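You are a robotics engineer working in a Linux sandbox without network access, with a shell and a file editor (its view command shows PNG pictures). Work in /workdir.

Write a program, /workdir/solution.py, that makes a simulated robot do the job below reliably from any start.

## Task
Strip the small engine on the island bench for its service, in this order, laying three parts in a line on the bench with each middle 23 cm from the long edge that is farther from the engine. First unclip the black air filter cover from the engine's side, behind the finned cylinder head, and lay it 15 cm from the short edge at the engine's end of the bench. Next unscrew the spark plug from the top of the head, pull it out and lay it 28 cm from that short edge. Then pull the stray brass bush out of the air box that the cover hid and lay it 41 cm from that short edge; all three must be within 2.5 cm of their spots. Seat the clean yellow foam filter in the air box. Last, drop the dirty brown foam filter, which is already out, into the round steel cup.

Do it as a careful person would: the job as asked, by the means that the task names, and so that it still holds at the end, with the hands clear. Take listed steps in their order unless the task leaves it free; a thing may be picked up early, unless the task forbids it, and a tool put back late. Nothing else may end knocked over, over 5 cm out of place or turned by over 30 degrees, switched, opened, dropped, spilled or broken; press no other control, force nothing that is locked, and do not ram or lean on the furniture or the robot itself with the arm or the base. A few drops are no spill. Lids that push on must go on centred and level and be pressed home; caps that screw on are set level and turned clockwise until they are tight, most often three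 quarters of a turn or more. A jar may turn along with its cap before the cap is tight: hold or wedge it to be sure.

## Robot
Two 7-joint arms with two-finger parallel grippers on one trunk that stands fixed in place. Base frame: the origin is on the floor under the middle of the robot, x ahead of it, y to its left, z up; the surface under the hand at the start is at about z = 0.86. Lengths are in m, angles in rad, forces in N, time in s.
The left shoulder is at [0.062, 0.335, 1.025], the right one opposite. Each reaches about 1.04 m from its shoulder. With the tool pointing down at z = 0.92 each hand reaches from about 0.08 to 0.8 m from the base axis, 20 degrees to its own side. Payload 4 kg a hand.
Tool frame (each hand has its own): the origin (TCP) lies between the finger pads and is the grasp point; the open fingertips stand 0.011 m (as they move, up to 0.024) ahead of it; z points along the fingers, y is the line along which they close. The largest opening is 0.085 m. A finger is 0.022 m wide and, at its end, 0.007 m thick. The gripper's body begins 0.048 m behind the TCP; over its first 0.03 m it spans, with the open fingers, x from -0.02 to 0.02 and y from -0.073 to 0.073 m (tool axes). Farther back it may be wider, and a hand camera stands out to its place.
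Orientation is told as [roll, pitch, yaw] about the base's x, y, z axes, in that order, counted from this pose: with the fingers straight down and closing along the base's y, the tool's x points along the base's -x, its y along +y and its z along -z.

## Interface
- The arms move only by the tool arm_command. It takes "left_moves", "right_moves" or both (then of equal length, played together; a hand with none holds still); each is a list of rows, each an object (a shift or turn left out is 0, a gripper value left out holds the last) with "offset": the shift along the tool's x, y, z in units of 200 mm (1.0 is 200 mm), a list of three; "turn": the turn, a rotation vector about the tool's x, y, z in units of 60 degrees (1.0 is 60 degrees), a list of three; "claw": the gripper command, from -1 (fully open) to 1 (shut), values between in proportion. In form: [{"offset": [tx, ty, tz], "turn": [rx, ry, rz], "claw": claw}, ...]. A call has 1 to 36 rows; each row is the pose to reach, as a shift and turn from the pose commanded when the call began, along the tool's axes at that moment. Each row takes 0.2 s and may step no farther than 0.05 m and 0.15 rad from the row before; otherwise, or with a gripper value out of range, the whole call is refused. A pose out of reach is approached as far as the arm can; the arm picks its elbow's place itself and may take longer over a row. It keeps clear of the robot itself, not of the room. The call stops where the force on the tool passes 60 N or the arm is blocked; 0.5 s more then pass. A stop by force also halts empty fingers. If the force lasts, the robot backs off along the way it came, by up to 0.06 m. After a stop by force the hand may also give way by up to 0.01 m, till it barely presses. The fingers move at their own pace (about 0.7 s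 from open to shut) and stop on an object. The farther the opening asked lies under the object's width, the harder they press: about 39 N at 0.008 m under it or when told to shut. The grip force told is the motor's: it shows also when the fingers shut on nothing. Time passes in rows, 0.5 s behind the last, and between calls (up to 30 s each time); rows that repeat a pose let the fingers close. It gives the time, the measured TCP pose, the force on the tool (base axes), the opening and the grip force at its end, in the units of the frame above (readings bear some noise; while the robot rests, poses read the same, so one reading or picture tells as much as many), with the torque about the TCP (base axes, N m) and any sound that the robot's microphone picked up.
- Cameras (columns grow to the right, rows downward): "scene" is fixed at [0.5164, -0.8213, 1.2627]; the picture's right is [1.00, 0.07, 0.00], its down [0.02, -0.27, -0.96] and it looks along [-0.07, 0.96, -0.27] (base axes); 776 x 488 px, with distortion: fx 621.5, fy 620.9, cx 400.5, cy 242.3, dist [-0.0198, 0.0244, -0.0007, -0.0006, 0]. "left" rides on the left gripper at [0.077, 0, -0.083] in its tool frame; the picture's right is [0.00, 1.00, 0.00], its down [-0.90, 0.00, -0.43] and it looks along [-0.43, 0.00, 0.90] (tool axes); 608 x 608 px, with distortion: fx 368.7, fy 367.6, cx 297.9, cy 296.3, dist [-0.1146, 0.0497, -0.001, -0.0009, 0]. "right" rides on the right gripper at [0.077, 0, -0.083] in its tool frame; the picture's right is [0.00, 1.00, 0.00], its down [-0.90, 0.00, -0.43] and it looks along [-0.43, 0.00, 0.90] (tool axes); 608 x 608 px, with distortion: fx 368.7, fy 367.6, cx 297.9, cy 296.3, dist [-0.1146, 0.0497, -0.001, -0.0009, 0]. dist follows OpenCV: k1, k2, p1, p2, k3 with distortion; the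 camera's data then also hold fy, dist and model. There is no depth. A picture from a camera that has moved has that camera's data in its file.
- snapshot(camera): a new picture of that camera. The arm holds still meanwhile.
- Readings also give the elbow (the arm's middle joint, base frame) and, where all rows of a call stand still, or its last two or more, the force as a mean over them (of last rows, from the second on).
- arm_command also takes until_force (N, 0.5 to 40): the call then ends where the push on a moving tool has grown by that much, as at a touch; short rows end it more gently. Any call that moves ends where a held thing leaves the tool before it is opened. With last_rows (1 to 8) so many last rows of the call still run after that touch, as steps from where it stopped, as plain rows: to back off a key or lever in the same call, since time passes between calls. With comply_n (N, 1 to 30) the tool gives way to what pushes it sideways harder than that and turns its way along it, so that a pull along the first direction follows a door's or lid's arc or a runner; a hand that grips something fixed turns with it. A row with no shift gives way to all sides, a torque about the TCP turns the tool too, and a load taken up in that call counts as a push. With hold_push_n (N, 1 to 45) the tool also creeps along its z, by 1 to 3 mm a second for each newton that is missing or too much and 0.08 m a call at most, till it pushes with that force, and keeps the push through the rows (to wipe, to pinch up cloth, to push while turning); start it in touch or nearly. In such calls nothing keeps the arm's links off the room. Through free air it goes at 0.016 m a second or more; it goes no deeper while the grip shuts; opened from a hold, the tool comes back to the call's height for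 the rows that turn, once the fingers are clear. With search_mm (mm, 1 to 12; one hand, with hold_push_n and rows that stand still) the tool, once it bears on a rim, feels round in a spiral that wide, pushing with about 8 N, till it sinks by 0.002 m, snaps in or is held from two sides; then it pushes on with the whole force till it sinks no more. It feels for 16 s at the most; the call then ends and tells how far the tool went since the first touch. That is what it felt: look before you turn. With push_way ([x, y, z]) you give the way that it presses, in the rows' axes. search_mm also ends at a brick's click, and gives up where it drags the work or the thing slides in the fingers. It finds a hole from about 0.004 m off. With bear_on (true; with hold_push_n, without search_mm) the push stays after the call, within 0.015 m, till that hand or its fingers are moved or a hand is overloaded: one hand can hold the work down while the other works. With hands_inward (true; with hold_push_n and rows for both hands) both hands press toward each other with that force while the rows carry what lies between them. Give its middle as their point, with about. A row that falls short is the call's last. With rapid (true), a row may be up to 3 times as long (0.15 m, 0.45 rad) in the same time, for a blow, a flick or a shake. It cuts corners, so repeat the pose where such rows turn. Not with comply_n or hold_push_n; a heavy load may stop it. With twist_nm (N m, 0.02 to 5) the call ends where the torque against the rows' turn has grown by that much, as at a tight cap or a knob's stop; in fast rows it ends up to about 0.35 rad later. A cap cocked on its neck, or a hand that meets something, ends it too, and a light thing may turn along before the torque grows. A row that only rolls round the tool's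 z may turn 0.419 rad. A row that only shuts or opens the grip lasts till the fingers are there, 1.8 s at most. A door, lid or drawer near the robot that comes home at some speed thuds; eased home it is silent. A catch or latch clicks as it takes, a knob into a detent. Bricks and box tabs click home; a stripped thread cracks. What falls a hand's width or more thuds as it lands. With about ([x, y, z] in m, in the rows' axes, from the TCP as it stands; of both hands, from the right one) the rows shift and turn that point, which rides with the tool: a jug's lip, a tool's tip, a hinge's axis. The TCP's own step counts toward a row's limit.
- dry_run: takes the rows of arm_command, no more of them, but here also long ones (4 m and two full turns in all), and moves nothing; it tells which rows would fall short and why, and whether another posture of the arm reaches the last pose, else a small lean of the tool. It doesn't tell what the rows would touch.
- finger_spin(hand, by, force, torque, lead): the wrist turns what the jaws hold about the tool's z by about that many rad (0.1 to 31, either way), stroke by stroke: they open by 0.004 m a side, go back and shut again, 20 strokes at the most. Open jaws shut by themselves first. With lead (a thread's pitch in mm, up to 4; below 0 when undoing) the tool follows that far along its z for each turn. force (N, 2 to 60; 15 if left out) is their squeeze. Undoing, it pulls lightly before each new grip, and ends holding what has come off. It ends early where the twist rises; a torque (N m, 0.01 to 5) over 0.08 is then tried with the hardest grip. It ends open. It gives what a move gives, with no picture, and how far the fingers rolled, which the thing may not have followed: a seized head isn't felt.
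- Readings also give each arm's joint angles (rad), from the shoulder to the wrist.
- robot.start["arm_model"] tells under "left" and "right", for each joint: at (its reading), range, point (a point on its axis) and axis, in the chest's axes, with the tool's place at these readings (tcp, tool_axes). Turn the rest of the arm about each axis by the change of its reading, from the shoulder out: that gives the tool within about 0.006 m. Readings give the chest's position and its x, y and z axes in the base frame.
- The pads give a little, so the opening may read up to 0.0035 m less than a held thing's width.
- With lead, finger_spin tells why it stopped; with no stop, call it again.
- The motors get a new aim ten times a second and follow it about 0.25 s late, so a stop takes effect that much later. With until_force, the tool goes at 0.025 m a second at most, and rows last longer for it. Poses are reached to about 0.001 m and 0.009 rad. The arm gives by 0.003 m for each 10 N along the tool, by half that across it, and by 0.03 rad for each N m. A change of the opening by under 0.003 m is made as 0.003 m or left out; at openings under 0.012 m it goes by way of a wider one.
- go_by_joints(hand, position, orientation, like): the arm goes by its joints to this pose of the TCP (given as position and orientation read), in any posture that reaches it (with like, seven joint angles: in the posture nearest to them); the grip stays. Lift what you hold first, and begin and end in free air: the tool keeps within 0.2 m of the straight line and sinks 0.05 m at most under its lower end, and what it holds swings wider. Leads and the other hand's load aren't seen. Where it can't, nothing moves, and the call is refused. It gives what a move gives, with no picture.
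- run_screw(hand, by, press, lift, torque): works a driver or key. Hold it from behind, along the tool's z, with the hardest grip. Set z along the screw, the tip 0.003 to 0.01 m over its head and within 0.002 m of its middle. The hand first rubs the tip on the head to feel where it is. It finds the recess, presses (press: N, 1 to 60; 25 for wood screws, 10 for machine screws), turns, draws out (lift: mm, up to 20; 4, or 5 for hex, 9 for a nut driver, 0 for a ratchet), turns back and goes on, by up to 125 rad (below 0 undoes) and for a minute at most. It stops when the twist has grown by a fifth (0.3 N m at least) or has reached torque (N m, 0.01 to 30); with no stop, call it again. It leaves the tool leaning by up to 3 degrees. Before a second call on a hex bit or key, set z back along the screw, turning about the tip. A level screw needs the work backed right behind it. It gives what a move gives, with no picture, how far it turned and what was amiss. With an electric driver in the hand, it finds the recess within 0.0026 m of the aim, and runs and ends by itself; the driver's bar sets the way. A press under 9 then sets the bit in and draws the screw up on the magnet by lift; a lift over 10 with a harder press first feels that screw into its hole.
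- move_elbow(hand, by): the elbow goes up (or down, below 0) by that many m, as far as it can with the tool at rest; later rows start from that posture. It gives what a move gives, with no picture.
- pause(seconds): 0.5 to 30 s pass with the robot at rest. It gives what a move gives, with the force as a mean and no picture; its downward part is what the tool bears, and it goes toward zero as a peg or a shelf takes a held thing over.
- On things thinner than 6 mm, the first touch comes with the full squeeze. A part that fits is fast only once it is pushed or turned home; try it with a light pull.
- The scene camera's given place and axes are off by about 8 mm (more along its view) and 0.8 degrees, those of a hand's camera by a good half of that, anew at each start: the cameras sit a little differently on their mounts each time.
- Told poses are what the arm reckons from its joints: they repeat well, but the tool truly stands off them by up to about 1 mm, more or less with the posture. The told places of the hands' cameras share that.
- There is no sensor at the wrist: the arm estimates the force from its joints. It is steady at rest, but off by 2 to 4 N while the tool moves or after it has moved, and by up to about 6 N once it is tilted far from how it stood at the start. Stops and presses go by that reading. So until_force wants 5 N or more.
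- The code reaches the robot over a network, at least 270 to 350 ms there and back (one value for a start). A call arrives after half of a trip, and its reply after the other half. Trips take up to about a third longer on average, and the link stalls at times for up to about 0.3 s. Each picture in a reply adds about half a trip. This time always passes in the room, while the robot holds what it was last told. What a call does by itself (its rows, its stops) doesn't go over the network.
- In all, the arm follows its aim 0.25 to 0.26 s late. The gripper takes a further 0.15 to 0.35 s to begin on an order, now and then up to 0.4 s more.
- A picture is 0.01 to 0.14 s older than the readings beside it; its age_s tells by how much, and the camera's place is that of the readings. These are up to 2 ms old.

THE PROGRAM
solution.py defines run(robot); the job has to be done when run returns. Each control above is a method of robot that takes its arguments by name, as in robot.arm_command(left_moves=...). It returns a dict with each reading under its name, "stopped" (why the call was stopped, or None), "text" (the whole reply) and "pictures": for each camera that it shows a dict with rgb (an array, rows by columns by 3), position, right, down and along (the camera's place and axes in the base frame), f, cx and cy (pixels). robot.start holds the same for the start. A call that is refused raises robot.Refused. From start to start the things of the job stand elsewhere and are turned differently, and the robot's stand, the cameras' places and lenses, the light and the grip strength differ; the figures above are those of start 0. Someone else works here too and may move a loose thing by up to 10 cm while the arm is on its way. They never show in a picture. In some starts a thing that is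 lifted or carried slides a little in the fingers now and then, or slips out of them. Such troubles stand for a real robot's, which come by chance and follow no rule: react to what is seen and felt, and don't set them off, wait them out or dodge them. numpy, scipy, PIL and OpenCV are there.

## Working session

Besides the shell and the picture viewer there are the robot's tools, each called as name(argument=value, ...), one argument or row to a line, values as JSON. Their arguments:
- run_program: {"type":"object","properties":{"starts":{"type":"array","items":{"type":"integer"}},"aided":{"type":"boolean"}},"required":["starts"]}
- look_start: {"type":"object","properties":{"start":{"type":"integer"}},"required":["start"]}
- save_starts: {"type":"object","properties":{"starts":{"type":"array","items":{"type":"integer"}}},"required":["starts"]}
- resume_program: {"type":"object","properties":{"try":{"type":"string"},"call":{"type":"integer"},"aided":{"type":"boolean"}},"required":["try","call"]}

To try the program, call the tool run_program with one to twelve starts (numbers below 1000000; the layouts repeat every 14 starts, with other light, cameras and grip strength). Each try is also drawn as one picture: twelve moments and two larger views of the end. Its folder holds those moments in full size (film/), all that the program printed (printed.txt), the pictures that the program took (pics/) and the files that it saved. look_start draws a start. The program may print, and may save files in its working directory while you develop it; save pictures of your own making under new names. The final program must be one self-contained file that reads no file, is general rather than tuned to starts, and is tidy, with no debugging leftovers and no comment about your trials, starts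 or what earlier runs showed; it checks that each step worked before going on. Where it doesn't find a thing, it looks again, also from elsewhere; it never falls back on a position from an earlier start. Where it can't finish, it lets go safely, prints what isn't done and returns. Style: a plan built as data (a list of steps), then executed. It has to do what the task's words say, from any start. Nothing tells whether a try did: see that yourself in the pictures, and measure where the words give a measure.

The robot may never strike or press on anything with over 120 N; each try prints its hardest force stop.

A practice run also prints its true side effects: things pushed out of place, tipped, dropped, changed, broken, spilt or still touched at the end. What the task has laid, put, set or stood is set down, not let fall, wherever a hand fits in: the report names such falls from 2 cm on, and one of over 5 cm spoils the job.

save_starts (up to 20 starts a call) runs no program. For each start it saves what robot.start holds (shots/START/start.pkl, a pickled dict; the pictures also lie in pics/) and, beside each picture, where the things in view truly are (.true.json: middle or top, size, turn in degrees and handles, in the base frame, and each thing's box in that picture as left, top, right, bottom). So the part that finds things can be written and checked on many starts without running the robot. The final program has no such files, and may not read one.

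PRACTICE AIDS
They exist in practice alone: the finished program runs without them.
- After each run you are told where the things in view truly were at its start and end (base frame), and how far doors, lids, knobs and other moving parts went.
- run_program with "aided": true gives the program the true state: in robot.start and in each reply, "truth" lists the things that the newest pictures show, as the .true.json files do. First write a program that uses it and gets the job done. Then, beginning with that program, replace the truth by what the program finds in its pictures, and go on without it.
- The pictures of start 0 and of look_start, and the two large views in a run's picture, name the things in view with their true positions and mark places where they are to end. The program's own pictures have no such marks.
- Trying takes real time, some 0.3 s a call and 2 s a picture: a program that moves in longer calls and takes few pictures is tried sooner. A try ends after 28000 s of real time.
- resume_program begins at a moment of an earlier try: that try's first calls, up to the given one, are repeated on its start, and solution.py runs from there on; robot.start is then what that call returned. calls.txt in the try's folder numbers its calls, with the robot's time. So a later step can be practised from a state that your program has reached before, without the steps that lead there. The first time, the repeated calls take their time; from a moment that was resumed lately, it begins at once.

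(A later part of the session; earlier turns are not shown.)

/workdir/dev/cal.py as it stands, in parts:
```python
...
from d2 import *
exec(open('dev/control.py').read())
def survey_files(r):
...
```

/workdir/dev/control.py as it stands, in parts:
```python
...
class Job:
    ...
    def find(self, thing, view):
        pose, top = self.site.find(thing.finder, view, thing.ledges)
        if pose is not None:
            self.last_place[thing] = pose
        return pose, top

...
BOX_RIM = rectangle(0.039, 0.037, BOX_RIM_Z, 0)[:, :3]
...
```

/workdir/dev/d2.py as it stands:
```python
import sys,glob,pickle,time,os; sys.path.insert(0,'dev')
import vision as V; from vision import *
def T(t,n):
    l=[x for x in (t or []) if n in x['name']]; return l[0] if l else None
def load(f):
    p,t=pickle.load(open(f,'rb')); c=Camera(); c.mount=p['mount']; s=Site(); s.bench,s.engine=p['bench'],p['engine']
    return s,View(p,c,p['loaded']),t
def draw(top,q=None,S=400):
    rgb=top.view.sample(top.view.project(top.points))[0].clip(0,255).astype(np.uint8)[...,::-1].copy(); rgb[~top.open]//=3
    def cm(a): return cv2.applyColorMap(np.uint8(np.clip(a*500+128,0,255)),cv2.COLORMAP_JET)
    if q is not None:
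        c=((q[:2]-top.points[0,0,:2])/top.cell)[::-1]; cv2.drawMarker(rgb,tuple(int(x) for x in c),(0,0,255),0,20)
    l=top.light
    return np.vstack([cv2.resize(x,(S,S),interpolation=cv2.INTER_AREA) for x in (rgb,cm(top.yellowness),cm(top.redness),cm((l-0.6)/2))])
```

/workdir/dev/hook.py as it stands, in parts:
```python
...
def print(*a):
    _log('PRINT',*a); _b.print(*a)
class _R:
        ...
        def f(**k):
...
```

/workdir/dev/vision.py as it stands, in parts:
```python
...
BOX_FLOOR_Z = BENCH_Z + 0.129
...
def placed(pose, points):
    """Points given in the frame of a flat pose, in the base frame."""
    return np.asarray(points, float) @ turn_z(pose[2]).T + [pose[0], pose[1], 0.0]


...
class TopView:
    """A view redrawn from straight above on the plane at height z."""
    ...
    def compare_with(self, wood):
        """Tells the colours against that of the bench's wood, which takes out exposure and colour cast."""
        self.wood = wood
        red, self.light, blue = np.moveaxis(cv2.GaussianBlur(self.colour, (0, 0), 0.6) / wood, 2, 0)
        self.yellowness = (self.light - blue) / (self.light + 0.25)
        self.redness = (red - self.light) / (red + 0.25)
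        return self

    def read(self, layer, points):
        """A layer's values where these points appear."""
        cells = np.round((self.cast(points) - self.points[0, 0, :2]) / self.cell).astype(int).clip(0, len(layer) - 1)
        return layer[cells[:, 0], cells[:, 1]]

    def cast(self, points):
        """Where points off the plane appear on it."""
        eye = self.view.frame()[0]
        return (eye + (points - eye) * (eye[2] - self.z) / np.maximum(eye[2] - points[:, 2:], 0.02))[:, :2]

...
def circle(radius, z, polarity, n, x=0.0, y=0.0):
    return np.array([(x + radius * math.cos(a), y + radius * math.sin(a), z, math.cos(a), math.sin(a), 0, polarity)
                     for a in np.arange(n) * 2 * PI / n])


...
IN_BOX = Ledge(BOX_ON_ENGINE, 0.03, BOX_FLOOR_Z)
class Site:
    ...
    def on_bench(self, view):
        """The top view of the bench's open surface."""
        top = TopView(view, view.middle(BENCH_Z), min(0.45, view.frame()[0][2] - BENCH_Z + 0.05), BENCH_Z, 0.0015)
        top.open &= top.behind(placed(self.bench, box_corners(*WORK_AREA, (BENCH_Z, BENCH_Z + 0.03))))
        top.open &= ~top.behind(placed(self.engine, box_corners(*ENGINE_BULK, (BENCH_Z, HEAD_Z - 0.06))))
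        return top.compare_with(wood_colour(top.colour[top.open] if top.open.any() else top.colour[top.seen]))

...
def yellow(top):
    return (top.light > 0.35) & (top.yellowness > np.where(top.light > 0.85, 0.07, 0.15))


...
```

run_program(
  starts=[116,117,118,119],
  aided=true,
)

```text
start 116: the program ran to its end; ended at 411 s after 219 calls; force stops 0; side effects: none; picture: runs/010_start116/film.png
truly, at the start (base frame, m): air filter cover middle [0.53, 0.355, 1.036], turned 0.0 degrees; island bench top top [1.0, 0.12, 0.86], turned 0.0 degrees; sooty spark plug middle [0.42, 0.32, 1.067], turned 0.0 degrees; new foam air filter middle [0.32, 0.1, 0.872]; engine air box top [0.53, 0.355, 0.989], turned 0.0 degrees; dirty foam air filter middle [0.72, -0.15, 0.872]; steel parts cup middle [0.437, -0.22, 0.885], turned 146.0 degrees; back left head bolt middle [0.376, 0.364, 1.051], turned to 240.0 degrees (shut 0.0, open 240.0); back right head bolt middle [0.464, 0.364, 1.051], turned to 240.0 degrees (shut 0.0, open 240.0); front left head bolt middle [0.376, 0.276, 1.051], turned to 150.0 degrees (shut 0.0, open 240.0); front right head bolt middle [0.464, 0.276, 1.051], turned to 150.0 degrees (shut 0.0, open 240.0); engine flywheel middle [0.328, 0.32, 0.937], turned to 0.0 degrees (shut 0.0, open 360.0)
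truly, at the end (base frame, m): air filter cover middle [0.35, -0.05, 0.876], turned 0.0 degrees; sooty spark plug middle [0.483, -0.055, 0.87], turned -156.0 degrees; bronze bush middle [0.612, -0.05, 0.866], turned 142.0 degrees; new foam air filter middle [0.526, 0.354, 1.001]; engine air box top [0.53, 0.355, 0.989], turned 0.0 degrees; dirty foam air filter middle [0.435, -0.222, 0.875]; steel parts cup middle [0.437, -0.22, 0.885], turned 146.0 degrees; back left head bolt middle [0.376, 0.364, 1.051], turned to 240.0 degrees (shut 0.0, open 240.0); back right head bolt middle [0.464, 0.364, 1.051], turned to 240.0 degrees (shut 0.0, open 240.0); front left head bolt middle [0.376, 0.276, 1.051], turned to 150.0 degrees (shut 0.0, open 240.0); front right head bolt middle [0.464, 0.276, 1.051], turned to 150.0 degrees (shut 0.0, open 240.0); engine flywheel middle [0.328, 0.32, 0.937], turned to 0.0 degrees (shut 0.0, open 360.0); oil filler cap middle [0.508, 0.265, 0.991], turned 0.0 degrees; hex nut middle [0.24, 0.255, 0.868], turned 180.0 degrees; nut bin middle [0.24, 0.22, 0.88], turned 180.0 degrees
truly, parts that move: back left head bolt turns from 0 (shut) to 240 (open) degrees: 240 at the start, 240 to 240 on the way, 240 at the end; back right head bolt turns from 0 (shut) to 240 (open) degrees: 240 at the start, 240 to 240 on the way, 240 at the end; front left head bolt turns from 0 (shut) to 240 (open) degrees: 150 at the start, 150 to 150 on the way, 150 at the end; front right head bolt turns from 0 (shut) to 240 (open) degrees: 150 at the start, 150 to 150 on the way, 150 at the end; engine flywheel turns from 0 (shut) to 360 (open) degrees: 0 at the start, 0 to 0 on the way, 0 at the end; front left wheel nut turns from 0 (shut) to 240 (open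) degrees: 150 at the start, 150 to 150 on the way, 150 at the end; back left wheel nut turns from 0 (shut) to 240 (open) degrees: 240 at the start, 240 to 240 on the way, 240 at the end; front right wheel nut turns from 0 (shut) to 240 (open) degrees: 240 at the start, 240 to 240 on the way, 240 at the end
DROP filter cover 13/22 to [([-0.005, -0.231, 0.876], 0)]
unclip the air filter cover and lay it on its spot: the air filter cover slipped out of the fingers
DROP spark 12/31 to [([0.086, -0.293, 0.87], 90)]
unscrew the spark plug and lay it on its spot: the spark plug slipped out of the fingers
DROP bush 0/21 to [([0.109, 0.036, 0.995], 0)]
pull out the brass bush and lay it on its spot: the brass bush slipped out of the fingers
DROP new foam 17/20 to [([0.106, 0.034, 1.001], None)]
seat the clean filter in the air box: the clean filter slipped out of the fingers
DROP dirty 0/17 to [([0.298, -0.473, 0.872], None)]
drop the dirty filter into the steel cup: the dirty filter slipped out of the fingers

start 117: the program ran to its end; ended at 517 s after 276 calls; force stops 0; side effects: spare bush20 was dropped, not set down; bronze bush was let fall 21 cm into its place; picture: runs/010_start117/film.png
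truly, at the start (base frame, m): air filter cover middle [0.63, 0.355, 1.036], turned 0.0 degrees; island bench top top [1.1, 0.12, 0.86], turned 0.0 degrees; sooty spark plug middle [0.52, 0.32, 1.067], turned 0.0 degrees; new foam air filter middle [0.42, 0.1, 0.872]; engine air box top [0.63, 0.355, 0.989], turned 0.0 degrees; dirty foam air filter middle [0.82, -0.15, 0.872]; steel parts cup middle [0.447, -0.206, 0.885], turned -162.0 degrees; back left head bolt middle [0.476, 0.364, 1.051], turned to 240.0 degrees (shut 0.0, open 240.0); front left head bolt middle [0.476, 0.276, 1.051], turned to 150.0 degrees (shut 0.0, open 240.0); back right head bolt middle [0.564, 0.364, 1.051], turned to 240.0 degrees (shut 0.0, open 240.0); front right head bolt middle [0.564, 0.276, 1.051], turned to 150.0 degrees (shut 0.0, open 240.0)
truly, at the end (base frame, m): air filter cover middle [0.448, -0.047, 0.876], turned 4.0 degrees; island bench top top [1.1, 0.12, 0.86], turned 0.0 degrees; sooty spark plug middle [0.576, -0.05, 0.87], turned 56.0 degrees; new foam air filter middle [0.628, 0.352, 1.001]; engine air box top [0.63, 0.355, 0.989], turned 0.0 degrees; dirty foam air filter middle [0.446, -0.205, 0.875]; steel parts cup middle [0.447, -0.206, 0.885], turned -162.0 degrees; back left head bolt middle [0.476, 0.364, 1.051], turned to 240.0 degrees (shut 0.0, open 240.0); front left head bolt middle [0.476, 0.276, 1.051], turned to 150.0 degrees (shut 0.0, open 240.0); back right head bolt middle [0.564, 0.364, 1.051], turned to 240.0 degrees (shut 0.0, open 240.0); engine flywheel middle [0.428, 0.32, 0.937], turned to 0.0 degrees (shut 0.0, open 360.0); front right head bolt middle [0.564, 0.276, 1.051], turned to 150.0 degrees (shut 0.0, open 240.0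); oil filler cap middle [0.608, 0.265, 0.991], turned 0.0 degrees; hex nut middle [0.34, 0.255, 0.868], turned 180.0 degrees; nut bin middle [0.34, 0.22, 0.88], turned 180.0 degrees; hex nut middle [0.34, 0.222, 0.868], turned -160.0 degrees
truly, parts that move: back left head bolt turns from 0 (shut) to 240 (open) degrees: 240 at the start, 240 to 240 on the way, 240 at the end; front left head bolt turns from 0 (shut) to 240 (open) degrees: 150 at the start, 150 to 150 on the way, 150 at the end; back right head bolt turns from 0 (shut) to 240 (open) degrees: 240 at the start, 240 to 240 on the way, 240 at the end; front right head bolt turns from 0 (shut) to 240 (open) degrees: 150 at the start, 150 to 150 on the way, 150 at the end; engine flywheel turns from 0 (shut) to 360 (open) degrees: 0 at the start, 0 to 0 on the way, 0 at the end; front left wheel nut turns from 0 (shut) to 240 (open) degrees: 150 at the start, 150 to 150 on the way, 150 at the end; back left wheel nut turns from 0 (shut) to 240 (open) degrees: 240 at the start, 240 to 240 on the way, 240 at the end; grease gun lever turns from 0 (shut) to 14 (open) degrees: -0 at the start, -0 to -0 on the way, -0 at the end
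DROP filter cover 12/22 to [([-0.001, -0.211, 0.876], 0)]
unclip the air filter cover and lay it on its spot: the air filter cover slipped out of the fingers
DROP bush 1/21 to [([0.096, 0.102, 0.881], 87)]
pull out the brass bush and lay it on its spot: the brass bush slipped out of the fingers
pull out the brass bush and lay it on its spot: the bush is not to be seen in the air box
pull out the brass bush and lay it on its spot: the bush is not to be seen in the air box
FAILED pull out the brass bush and lay it on its spot
DROP new foam 19/21 to [([0.107, 0.032, 1.001], None)]
seat the clean filter in the air box: the clean filter slipped out of the fingers
seat the clean filter in the air box: the clean filter was not found
seat the clean filter in the air box: the clean filter was not found
FAILED seat the clean filter in the air box
DROP dirty 7/20 to [([0.103, -0.505, 0.872], None)]
drop the dirty filter into the steel cup: the dirty filter slipped out of the fingers

start 118: the program ran to its end; ended at 447 s after 247 calls; force stops 0; side effects: spare bush20 was dropped, not set down; air cover was dropped, not set down; air filter cover was let fall 5 cm into its place; bronze bush was let fall 24 cm into its place; picture: runs/010_start118/film.png
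truly, at the start (base frame, m): air filter cover middle [0.53, 0.305, 1.036], turned 0.0 degrees; island bench top top [1.0, 0.07, 0.86], turned 0.0 degrees; sooty spark plug middle [0.42, 0.27, 1.067], turned 0.0 degrees; new foam air filter middle [0.32, 0.05, 0.872]; engine air box top [0.53, 0.305, 0.989], turned 0.0 degrees; dirty foam air filter middle [0.72, -0.2, 0.872]; steel parts cup middle [0.571, -0.218, 0.885], turned 96.0 degrees; front left head bolt middle [0.376, 0.226, 1.051], turned to 150.0 degrees (shut 0.0, open 240.0); back left head bolt middle [0.376, 0.314, 1.051], turned to 240.0 degrees (shut 0.0, open 240.0); front right head bolt middle [0.464, 0.226, 1.051], turned to 150.0 degrees (shut 0.0, open 240.0); back right head bolt middle [0.464, 0.314, 1.051], turned to 240.0 degrees (shut 0.0, open 240.0); oil filler cap middle [0.508, 0.215, 0.991], turned 0.0 degrees; engine flywheel middle [0.328, 0.27, 0.937], turned to 0.0 degrees (shut 0.0, open 360.0); nut bin middle [0.24, 0.17, 0.88], turned 180.0 degrees; hex nut middle [0.24, 0.172, 0.868], turned -160.0 degrees; hex nut middle [0.24, 0.205, 0.868], turned 180.0 degrees
truly, at the end (base frame, m): air filter cover middle [0.35, -0.1, 0.876], turned 2.0 degrees; sooty spark plug middle [0.484, -0.096, 0.87], turned -137.0 degrees; bronze bush middle [0.661, 0.194, 0.866], turned 141.0 degrees; new foam air filter middle [0.532, 0.281, 1.03]; engine air box top [0.53, 0.305, 0.989], turned 0.0 degrees; dirty foam air filter middle [0.561, -0.214, 0.896]; steel parts cup middle [0.571, -0.218, 0.885], turned 96.0 degrees; back left head bolt middle [0.376, 0.314, 1.051], turned to 240.0 degrees (shut 0.0, open 240.0); back right head bolt middle [0.464, 0.314, 1.051], turned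 to 240.0 degrees (shut 0.0, open 240.0); front left head bolt middle [0.376, 0.226, 1.051], turned to 150.0 degrees (shut 0.0, open 240.0); front right head bolt middle [0.464, 0.226, 1.051], turned to 150.0 degrees (shut 0.0, open 240.0); engine flywheel middle [0.328, 0.27, 0.937], turned to 0.0 degrees (shut 0.0, open 360.0); oil filler cap middle [0.508, 0.215, 0.991], turned 0.0 degrees; hex nut middle [0.24, 0.205, 0.868], turned 180.0 degrees
truly, parts that move: front left head bolt turns from 0 (shut) to 240 (open) degrees: 150 at the start, 150 to 150 on the way, 150 at the end; back left head bolt turns from 0 (shut) to 240 (open) degrees: 240 at the start, 240 to 240 on the way, 240 at the end; front right head bolt turns from 0 (shut) to 240 (open) degrees: 150 at the start, 150 to 150 on the way, 150 at the end; back right head bolt turns from 0 (shut) to 240 (open) degrees: 240 at the start, 240 to 240 on the way, 240 at the end; engine flywheel turns from 0 (shut) to 360 (open) degrees: 0 at the start, 0 to 0 on the way, 0 at the end; front left wheel nut turns from 0 (shut) to 240 (open) degrees: 150 at the start, 150 to 150 on the way, 150 at the end; back left wheel nut turns from 0 (shut) to 240 (open) degrees: 240 at the start, 240 to 240 on the way, 240 at the end; front right wheel nut turns from 0 (shut) to 240 (open) degrees: 240 at the start, 240 to 240 on the way, 240 at the end
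DROP filter cover 17/22 to [([-0.056, -0.337, 0.876], 0)]
unclip the air filter cover and lay it on its spot: the air filter cover slipped out of the fingers
unclip the air filter cover and lay it on its spot: the fingers missed the air filter cover
pull out the brass bush and lay it on its spot: the brass bush slipped out of the fingers
DROP bush 2/21 to [([0.241, -0.076, 0.866], 180)]
pull out the brass bush and lay it on its spot: the brass bush slipped out of the fingers
pull out the brass bush and lay it on its spot: the left arm did not arrive: out of reach
FAILED pull out the brass bush and lay it on its spot
DROP new foam 15/21 to [([0.115, 0.044, 1.026], None)]
seat the clean filter in the air box: the clean filter slipped out of the fingers
seat the clean filter in the air box: the clean filter slipped out of the fingers
seat the clean filter in the air box: the clean filter was not found
FAILED seat the clean filter in the air box
DROP dirty 1/5 to [([0.141, -0.484, 0.896], None)]
drop the dirty filter into the steel cup: the dirty filter slipped out of the fingers

start 119: the program ran to its end; ended at 431 s after 240 calls; force stops 0; side effects: old plug was dropped, not set down; sooty spark plug was let fall 9 cm into its place; picture: runs/010_start119/film.png
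truly, at the start (base frame, m): air filter cover middle [0.53, 0.355, 1.036], turned 0.0 degrees; island bench top top [1.0, 0.12, 0.86], turned 0.0 degrees; sooty spark plug middle [0.42, 0.32, 1.067], turned 0.0 degrees; new foam air filter middle [0.32, 0.1, 0.872]; engine air box top [0.53, 0.355, 0.989], turned 0.0 degrees; dirty foam air filter middle [0.72, -0.15, 0.872]; steel parts cup middle [0.537, -0.198, 0.885], turned -5.0 degrees; front left head bolt middle [0.376, 0.276, 1.051], turned to 150.0 degrees (shut 0.0, open 240.0); front right head bolt middle [0.464, 0.276, 1.051], turned to 150.0 degrees (shut 0.0, open 240.0); back left head bolt middle [0.376, 0.364, 1.051], turned to 240.0 degrees (shut 0.0, open 240.0); back right head bolt middle [0.464, 0.364, 1.051], turned to 240.0 degrees (shut 0.0, open 240.0); oil filler cap middle [0.508, 0.265, 0.991], turned 0.0 degrees; engine flywheel middle [0.328, 0.32, 0.937], turned to 0.0 degrees (shut 0.0, open 360.0); nut bin middle [0.24, 0.22, 0.88], turned 180.0 degrees; hex nut middle [0.24, 0.189, 0.868], turned -140.0 degrees; hex nut middle [0.24, 0.222, 0.868], turned -160.0 degrees
truly, at the end (base frame, m): air filter cover middle [0.35, -0.05, 0.876], turned -1.0 degrees; sooty spark plug middle [0.484, -0.053, 0.87], turned -135.0 degrees; bronze bush middle [0.61, -0.05, 0.866], turned 142.0 degrees; new foam air filter middle [0.53, 0.355, 1.001]; engine air box top [0.53, 0.355, 0.989], turned 0.0 degrees; dirty foam air filter middle [0.537, -0.198, 0.875]; steel parts cup middle [0.537, -0.198, 0.885], turned -5.0 degrees; back left head bolt middle [0.376, 0.364, 1.051], turned to 240.0 degrees (shut 0.0, open 240.0); back right head bolt middle [0.464, 0.364, 1.051], turned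 to 240.0 degrees (shut 0.0, open 240.0); front left head bolt middle [0.376, 0.276, 1.051], turned to 150.0 degrees (shut 0.0, open 240.0); front right head bolt middle [0.464, 0.276, 1.051], turned to 150.0 degrees (shut 0.0, open 240.0); engine flywheel middle [0.328, 0.32, 0.937], turned to 0.0 degrees (shut 0.0, open 360.0); oil filler cap middle [0.508, 0.265, 0.991], turned 0.0 degrees; hex nut middle [0.24, 0.255, 0.868], turned 180.0 degrees; nut bin middle [0.24, 0.22, 0.88], turned 180.0 degrees
truly, parts that move: front left head bolt turns from 0 (shut) to 240 (open) degrees: 150 at the start, 150 to 150 on the way, 150 at the end; front right head bolt turns from 0 (shut) to 240 (open) degrees: 150 at the start, 150 to 150 on the way, 150 at the end; back left head bolt turns from 0 (shut) to 240 (open) degrees: 240 at the start, 240 to 240 on the way, 240 at the end; back right head bolt turns from 0 (shut) to 240 (open) degrees: 240 at the start, 240 to 240 on the way, 240 at the end; engine flywheel turns from 0 (shut) to 360 (open) degrees: 0 at the start, 0 to 0 on the way, 0 at the end; front left wheel nut turns from 0 (shut) to 240 (open) degrees: 150 at the start, 150 to 150 on the way, 150 at the end; back left wheel nut turns from 0 (shut) to 240 (open) degrees: 240 at the start, 240 to 240 on the way, 240 at the end; front right wheel nut turns from 0 (shut) to 240 (open) degrees: 240 at the start, 240 to 240 on the way, 240 at the end
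DROP filter cover 11/22 to [([0.001, -0.203, 0.879], 5)]
unclip the air filter cover and lay it on its spot: the air filter cover slipped out of the fingers
DROP spark 25/31 to [([0.038, -0.328, 0.87], 90)]
unscrew the spark plug and lay it on its spot: the spark plug slipped out of the fingers
DROP bush 0/21 to [([0.11, 0.037, 0.995], 0)]
pull out the brass bush and lay it on its spot: the brass bush slipped out of the fingers
DROP new foam 11/20 to [([0.181, -0.19, 0.878], None)]
seat the clean filter in the air box: the clean filter slipped out of the fingers
DROP dirty 10/13 to [([0.034, -0.552, 0.872], None)]
drop the dirty filter into the steel cup: the dirty filter slipped out of the fingers
```

```bash
cd /workdir; cat > dev/f.sh <<'E'
#!/bin/bash
# f.sh run pattern before after [maxlines]
grep -n "$2" -B$3 -A$4 runs/$1/log.txt | grep -v " truth " | sed -E 's/ q \[[^]]*\]//; s/SNAP .*/SNAP/; s/^[0-9]+[-:]//; s/stopped in row ([0-9]+) \([a-z]+ hand\): the force on the tool changed.*/TOUCH \1/; s/look_at\/travel\/|_drop_travel\///g; s/ t [0-9.]+ / /' | cut -c1-${6:-190} | head -${5:-40}
E
chmod +x dev/f.sh; dev/f.sh 010_start118 "missed the air" 6 0; echo; dev/f.sh 010_start118 "bush slipped" 7 0 9; grep -A1 -B2 "left the tool" runs/010_start118/log.txt | grep truth | grep -o "bronze[^)]*"; echo; dev/f.sh 010_start118 "did not arrive" 4 0 10 420; echo; dev/f.sh 010_start118 "clean filter slipped" 1 16 40
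```

```text
35 strip/fetch/travel/move l [0.363, -0.0664, 0.9791] [-0.002, -0.003, -3.095] F [0.5, 0.3, -0.1] gap 0.0853 0.0  
36 strip/fetch/look SNAP
37 strip/fetch/take/grip l [0.3632, -0.0661, 0.9795] [0.0, -0.002, -3.096] F [0.2, 0.4, -0.1] gap 0.0403 0.1  
38 strip/fetch/take/move l [0.3663, -0.0665, 0.9398] [0.002, 0.0, -3.088] F [0.0, -1.6, -2.9] gap 0.0403 0.0  
39 strip/fetch/take/lower/move l [0.365, -0.066, 0.8996] [0.003, 0.002, -3.088] F [-0.8, 0.1, -1.4] gap 0.0403 0.0  
40 strip/fetch/take/grip l [0.3649, -0.0658, 0.8995] [0.002, 0.002, -3.088] F [-0.8, 0.1, -1.3] gap 0.0 25.0  
PRINT unclip the air filter cover and lay it on its spot: the fingers missed the air filter cover

103 strip/pull_bush/move l [0.5243, 0.3073, 1.1069] [0.016, 0.246, -3.128] F [-2.6, 0.2, -1.8] gap 0.0853 0.1  
104 strip/pull_bush/take/grip l [0.5236, 0.3063, 1.1069] [0.014, 0.249, -3.129] F [-2.2, -0.9, -1.8] gap 0.0384 0.1  
105 strip/pull_bush/take/move l [0.5243, 0.3063, 1.0574] [0.016, 0.249, -3.129] F [-0.9, -1.1, -1.1] gap 0.0384 0.1  
106 strip/pull_bush/take/lower/move l [0.524, 0.306, 1.0175] [0.014, 0.249, -3.129] F [0.3, 0.3, -1.8] gap 0.0384 0.1  
107 strip/pull_bush/take/grip l [0.524, 0.3056, 1.0178] [0.021, 0.251, -3.13] F [0.5, 0.9, -1.9] gap 0.0257 33.7  
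108 strip/pull_bush/rise/move l [0.5232, 0.3062, 1.0675] [0.021, 0.251, -3.128] F [0.5, 0.6, -3.5] gap 0.0 26.8 stopped in row 3 (left hand): the held thing left the tool; the commanded pose
PRINT pull out the brass bush and lay it on its spot: the brass bush slipped out of the fingers
--
143 strip/pull_bush/take/grip l [0.524, 0.3088, 1.0175] [0.019, 0.253, -3.133] F [0.1, -1.2, -2.0] gap 0.0257 33.6  
bronze bu', [0.53, 0.309, 0.995], 0

150 strip/fetch/locate/look_at/travel/move l [0.4634, 0.2447, 1.1311] [-0.007, 0.157, 2.922] F [1.3, -1.2, -1.7] gap 0.0 27.2  
151 strip/fetch/locate/look_at/look/grip l [0.4635, 0.2444, 1.1307] [-0.007, 0.154, 2.922] F [1.4, -1.2, -1.6] gap 0.0849 0.1  
152 strip/fetch/locate/look_at/look SNAP
153 strip/fetch/travel/move l [0.6522, 0.1986, 1.1294] [0.0, 0.01, 3.133] F [-0.5, -0.8, -2.5] gap 0.0849 0.0  ['left hand out of reach, approached as far as the arm can: row 8 (row 8: joint 6 at its end (1 is at the shoulder); short by 0.01 m and 0.017 rad)']
PRINT pull out the brass bush and lay it on its spot: the left arm did not arrive: out of reach

PRINT DROP new foam 15/21 to [([0.115, 0.044, 1.026], None)]
PRINT seat the clean filter in the air box: the clean filter slipped out of the fingers
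168 back_off/move l [0.5303, 0.3057, 1.1311] [0.0, -0.003, -3.133] F [0.3, -0.7, -1.5] gap 0.0465 0.0  
169 seat_filter/filter_is_seated/find_in_box/look_at/travel/move l [0.4553, 0.3065, 1.1305] [0.012, 0.154, -3.133] F [1.1, 0.4, -1.5] gap 0.0465 0.0  
170 seat_filter/filter_is_seated/find_in_box/look_at/look/grip l [0.4549, 0.3065, 1.1309] [0.012, 0.152, -3.133] F [1.1, 0.0, -1.6] gap 0.0853 0.1  
171 seat_filter/filter_is_seated/find_in_box/look_at/look SNAP
172 seat_filter/filter_is_seated/find_in_box/look_at/travel/move l [0.4715, 0.2678, 1.1705] [0.124, 0.089, -2.226] F [-0.4, -0.7, -1.7] gap 0.0853 0.0  
173 seat_filter/filter_is_seated/find_in_box/look_at/look SNAP
174 seat_filter/filter_is_seated/find_in_box/look_at/travel/move l [0.4733, 0.3483, 1.1386] [-0.103, 0.103, 2.246] F [-0.4, -0.4, -0.8] gap 0.0853 0.1  
175 seat_filter/filter_is_seated/find_in_box/look_at/look SNAP
176 seat_filter/fetch/locate/look_at/travel/move l [0.4518, 0.3104, 1.1306] [-0.002, 0.155, 3.084] F [0.4, -0.6, -1.8] gap 0.0853 0.0  
177 seat_filter/fetch/locate/look_at/look SNAP
178 seat_filter/fetch/travel/move l [0.5342, 0.3145, 1.1389] [-0.005, 0.002, -2.529] F [0.0, -0.4, -0.6] gap 0.0853 0.1  
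179 seat_filter/fetch/look SNAP
180 seat_filter/fetch/locate/look_at/travel/move l [0.4557, 0.3183, 1.1301] [0.002, 0.154, 3.096] F [0.0, -0.4, -2.0] gap 0.0853 0.1  
181 seat_filter/fetch/locate/look_at/look SNAP
182 seat_filter/fetch/take/grip l [0.4556, 0.3185, 1.1304] [0.004, 0.154, 3.098] F [0.1, -0.3, -2.1] gap 0.0825 0.0  
183 seat_filter/fetch/take/move l [0.5349, 0.3158, 1.0985] [-0.005, -0.005, -2.541] F [0.5, -0.2, 0.0] gap 0.0825 0.1  
--
186 seat_filter/travel/move l [0.5293, 0.3061, 1.0786] [0.0, 0.002, -3.126] F [0.9, -0.9, -1.3] gap 0.0453 0.0  
PRINT seat the clean filter in the air box: the clean filter slipped out of the fingers
187 back_off/move l [0.529, 0.3065, 1.1314] [0.0, 0.005, -3.126] F [0.2, -0.4, -1.4] gap 0.0453 0.0  
188 seat_filter/filter_is_seated/find_in_box/look_at/travel/move l [0.4551, 0.3063, 1.1309] [0.012, 0.148, -3.13] F [1.2, -0.2, -1.9] gap 0.0453 0.0  
189 seat_filter/filter_is_seated/find_in_box/look_at/look/grip l [0.4553, 0.3061, 1.1308] [0.012, 0.148, -3.13] F [1.1, -0.4, -2.1] gap 0.0853 0.1  
190 seat_filter/filter_is_seated/find_in_box/look_at/look SNAP
191 seat_filter/filter_is_seated/find_in_box/look_at/travel/move l [0.4712, 0.2678, 1.1693] [0.129, 0.082, -2.229] F [0.0, -0.3, -2.2] gap 0.0853 0.1  
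192 seat_filter/filter_is_seated/find_in_box/look_at/look SNAP
193 seat_filter/filter_is_seated/find_in_box/look_at/travel/move l [0.4735, 0.3489, 1.1389] [-0.112, 0.101, 2.245] F [0.4, -0.8, -1.1] gap 0.0853 0.0  
194 seat_filter/filter_is_seated/find_in_box/look_at/look SNAP
195 seat_filter/fetch/locate/look_at/travel/move l [0.451, 0.311, 1.131] [0.0, 0.15, 3.082] F [-0.2, -0.6, -1.1] gap 0.0853 0.0  
196 seat_filter/fetch/locate/look_at/look SNAP
197 seat_filter/fetch/locate/look_at/travel/move l [0.4412, 0.2977, 1.1311] [-0.002, 0.15, 3.044] F [0.6, -0.1, -1.0] gap 0.0853 0.1  
198 seat_filter/fetch/locate/look_at/look SNAP
199 seat_filter/fetch/locate/look_at/travel/move l [0.6312, 0.2954, 1.1303] [0.002, 0.148, 3.077] F [0.5, -2.0, -1.3] gap 0.0853 0.1  
200 seat_filter/fetch/locate/look_at/look SNAP
201 seat_filter/fetch/locate/look_at/travel/move l [0.4482, 0.1444, 1.1314] [-0.004, 0.148, 2.684] F [0.5, 0.4, -2.0] gap 0.0853 0.0  
202 seat_filter/fetch/locate/look_at/look SNAP
```

```bash
cd /workdir; python3 - <<'E'
import sys; sys.path.insert(0,'dev')
from d2 import *
exec(open('dev/control.py').read())
ims=[]
fs=[f for f in sorted(glob.glob(f'runs/010_start117/*.pkl')) if 'seated' in pickle.load(open(f,'rb'))[0]['who']][:1]+[f for f in sorted(glob.glob(f'runs/010_start118/*.pkl')) if 'seated' in pickle.load(open(f,'rb'))[0]['who']][:6:3]
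for f in fs:
    s,v,t=load(f); q,top=s.find(find_clean_foam,v,[IN_BOX])
    top=TopView(v,s.box,0.07,BOX_FLOOR_Z,0.0008).compare_with(s.on_bench(v).wood)
    im=draw(top,q,360)[:360]
    for p in top.cast(placed(s.box,BOX_RIM)): cv2.circle(im,tuple(int(x) for x in ((p-top.points[0,0,:2])/top.cell)[::-1]*360/len(top.seen)),1,(0,0,255),-1)
    print(f,q,top.read(yellow(top), placed(s.box, BOX_RIM)).sum(),T(t,'new foam'))
    ims.append(np.vstack([cv2.resize(v.rgb.astype(np.uint8)[...,::-1],(360,360)),im]))
cv2.imwrite('z.png',np.hstack(ims))
E
```

```text
runs/010_start117/184_l.pkl [0.62958586 0.35133036 1.55106618] 1 {'name': 'new foam air filter', 'centre': [0.628, 0.352, 1.001], 'corners': [[0.596, 0.323, 1.002], [0.659, 0.322, 1.002], [0.66, 0.381, 1.002], [0.597, 0.382, 1.002]], 'top_z': 1.013}
runs/010_start118/171_l.pkl None 17 {'name': 'new foam air filter', 'centre': [0.535, 0.314, 1.026], 'corners': [[0.531, 0.276, 1.005], [0.578, 0.307, 1.031], [0.538, 0.353, 1.046], [0.492, 0.321, 1.021]], 'top_z': 1.06}
runs/010_start118/190_l.pkl None 28 {'name': 'new foam air filter', 'centre': [0.532, 0.281, 1.03], 'corners': [[0.523, 0.25, 1.059], [0.572, 0.265, 1.026], [0.541, 0.312, 1.001], [0.491, 0.297, 1.034]], 'top_z': 1.071}
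```

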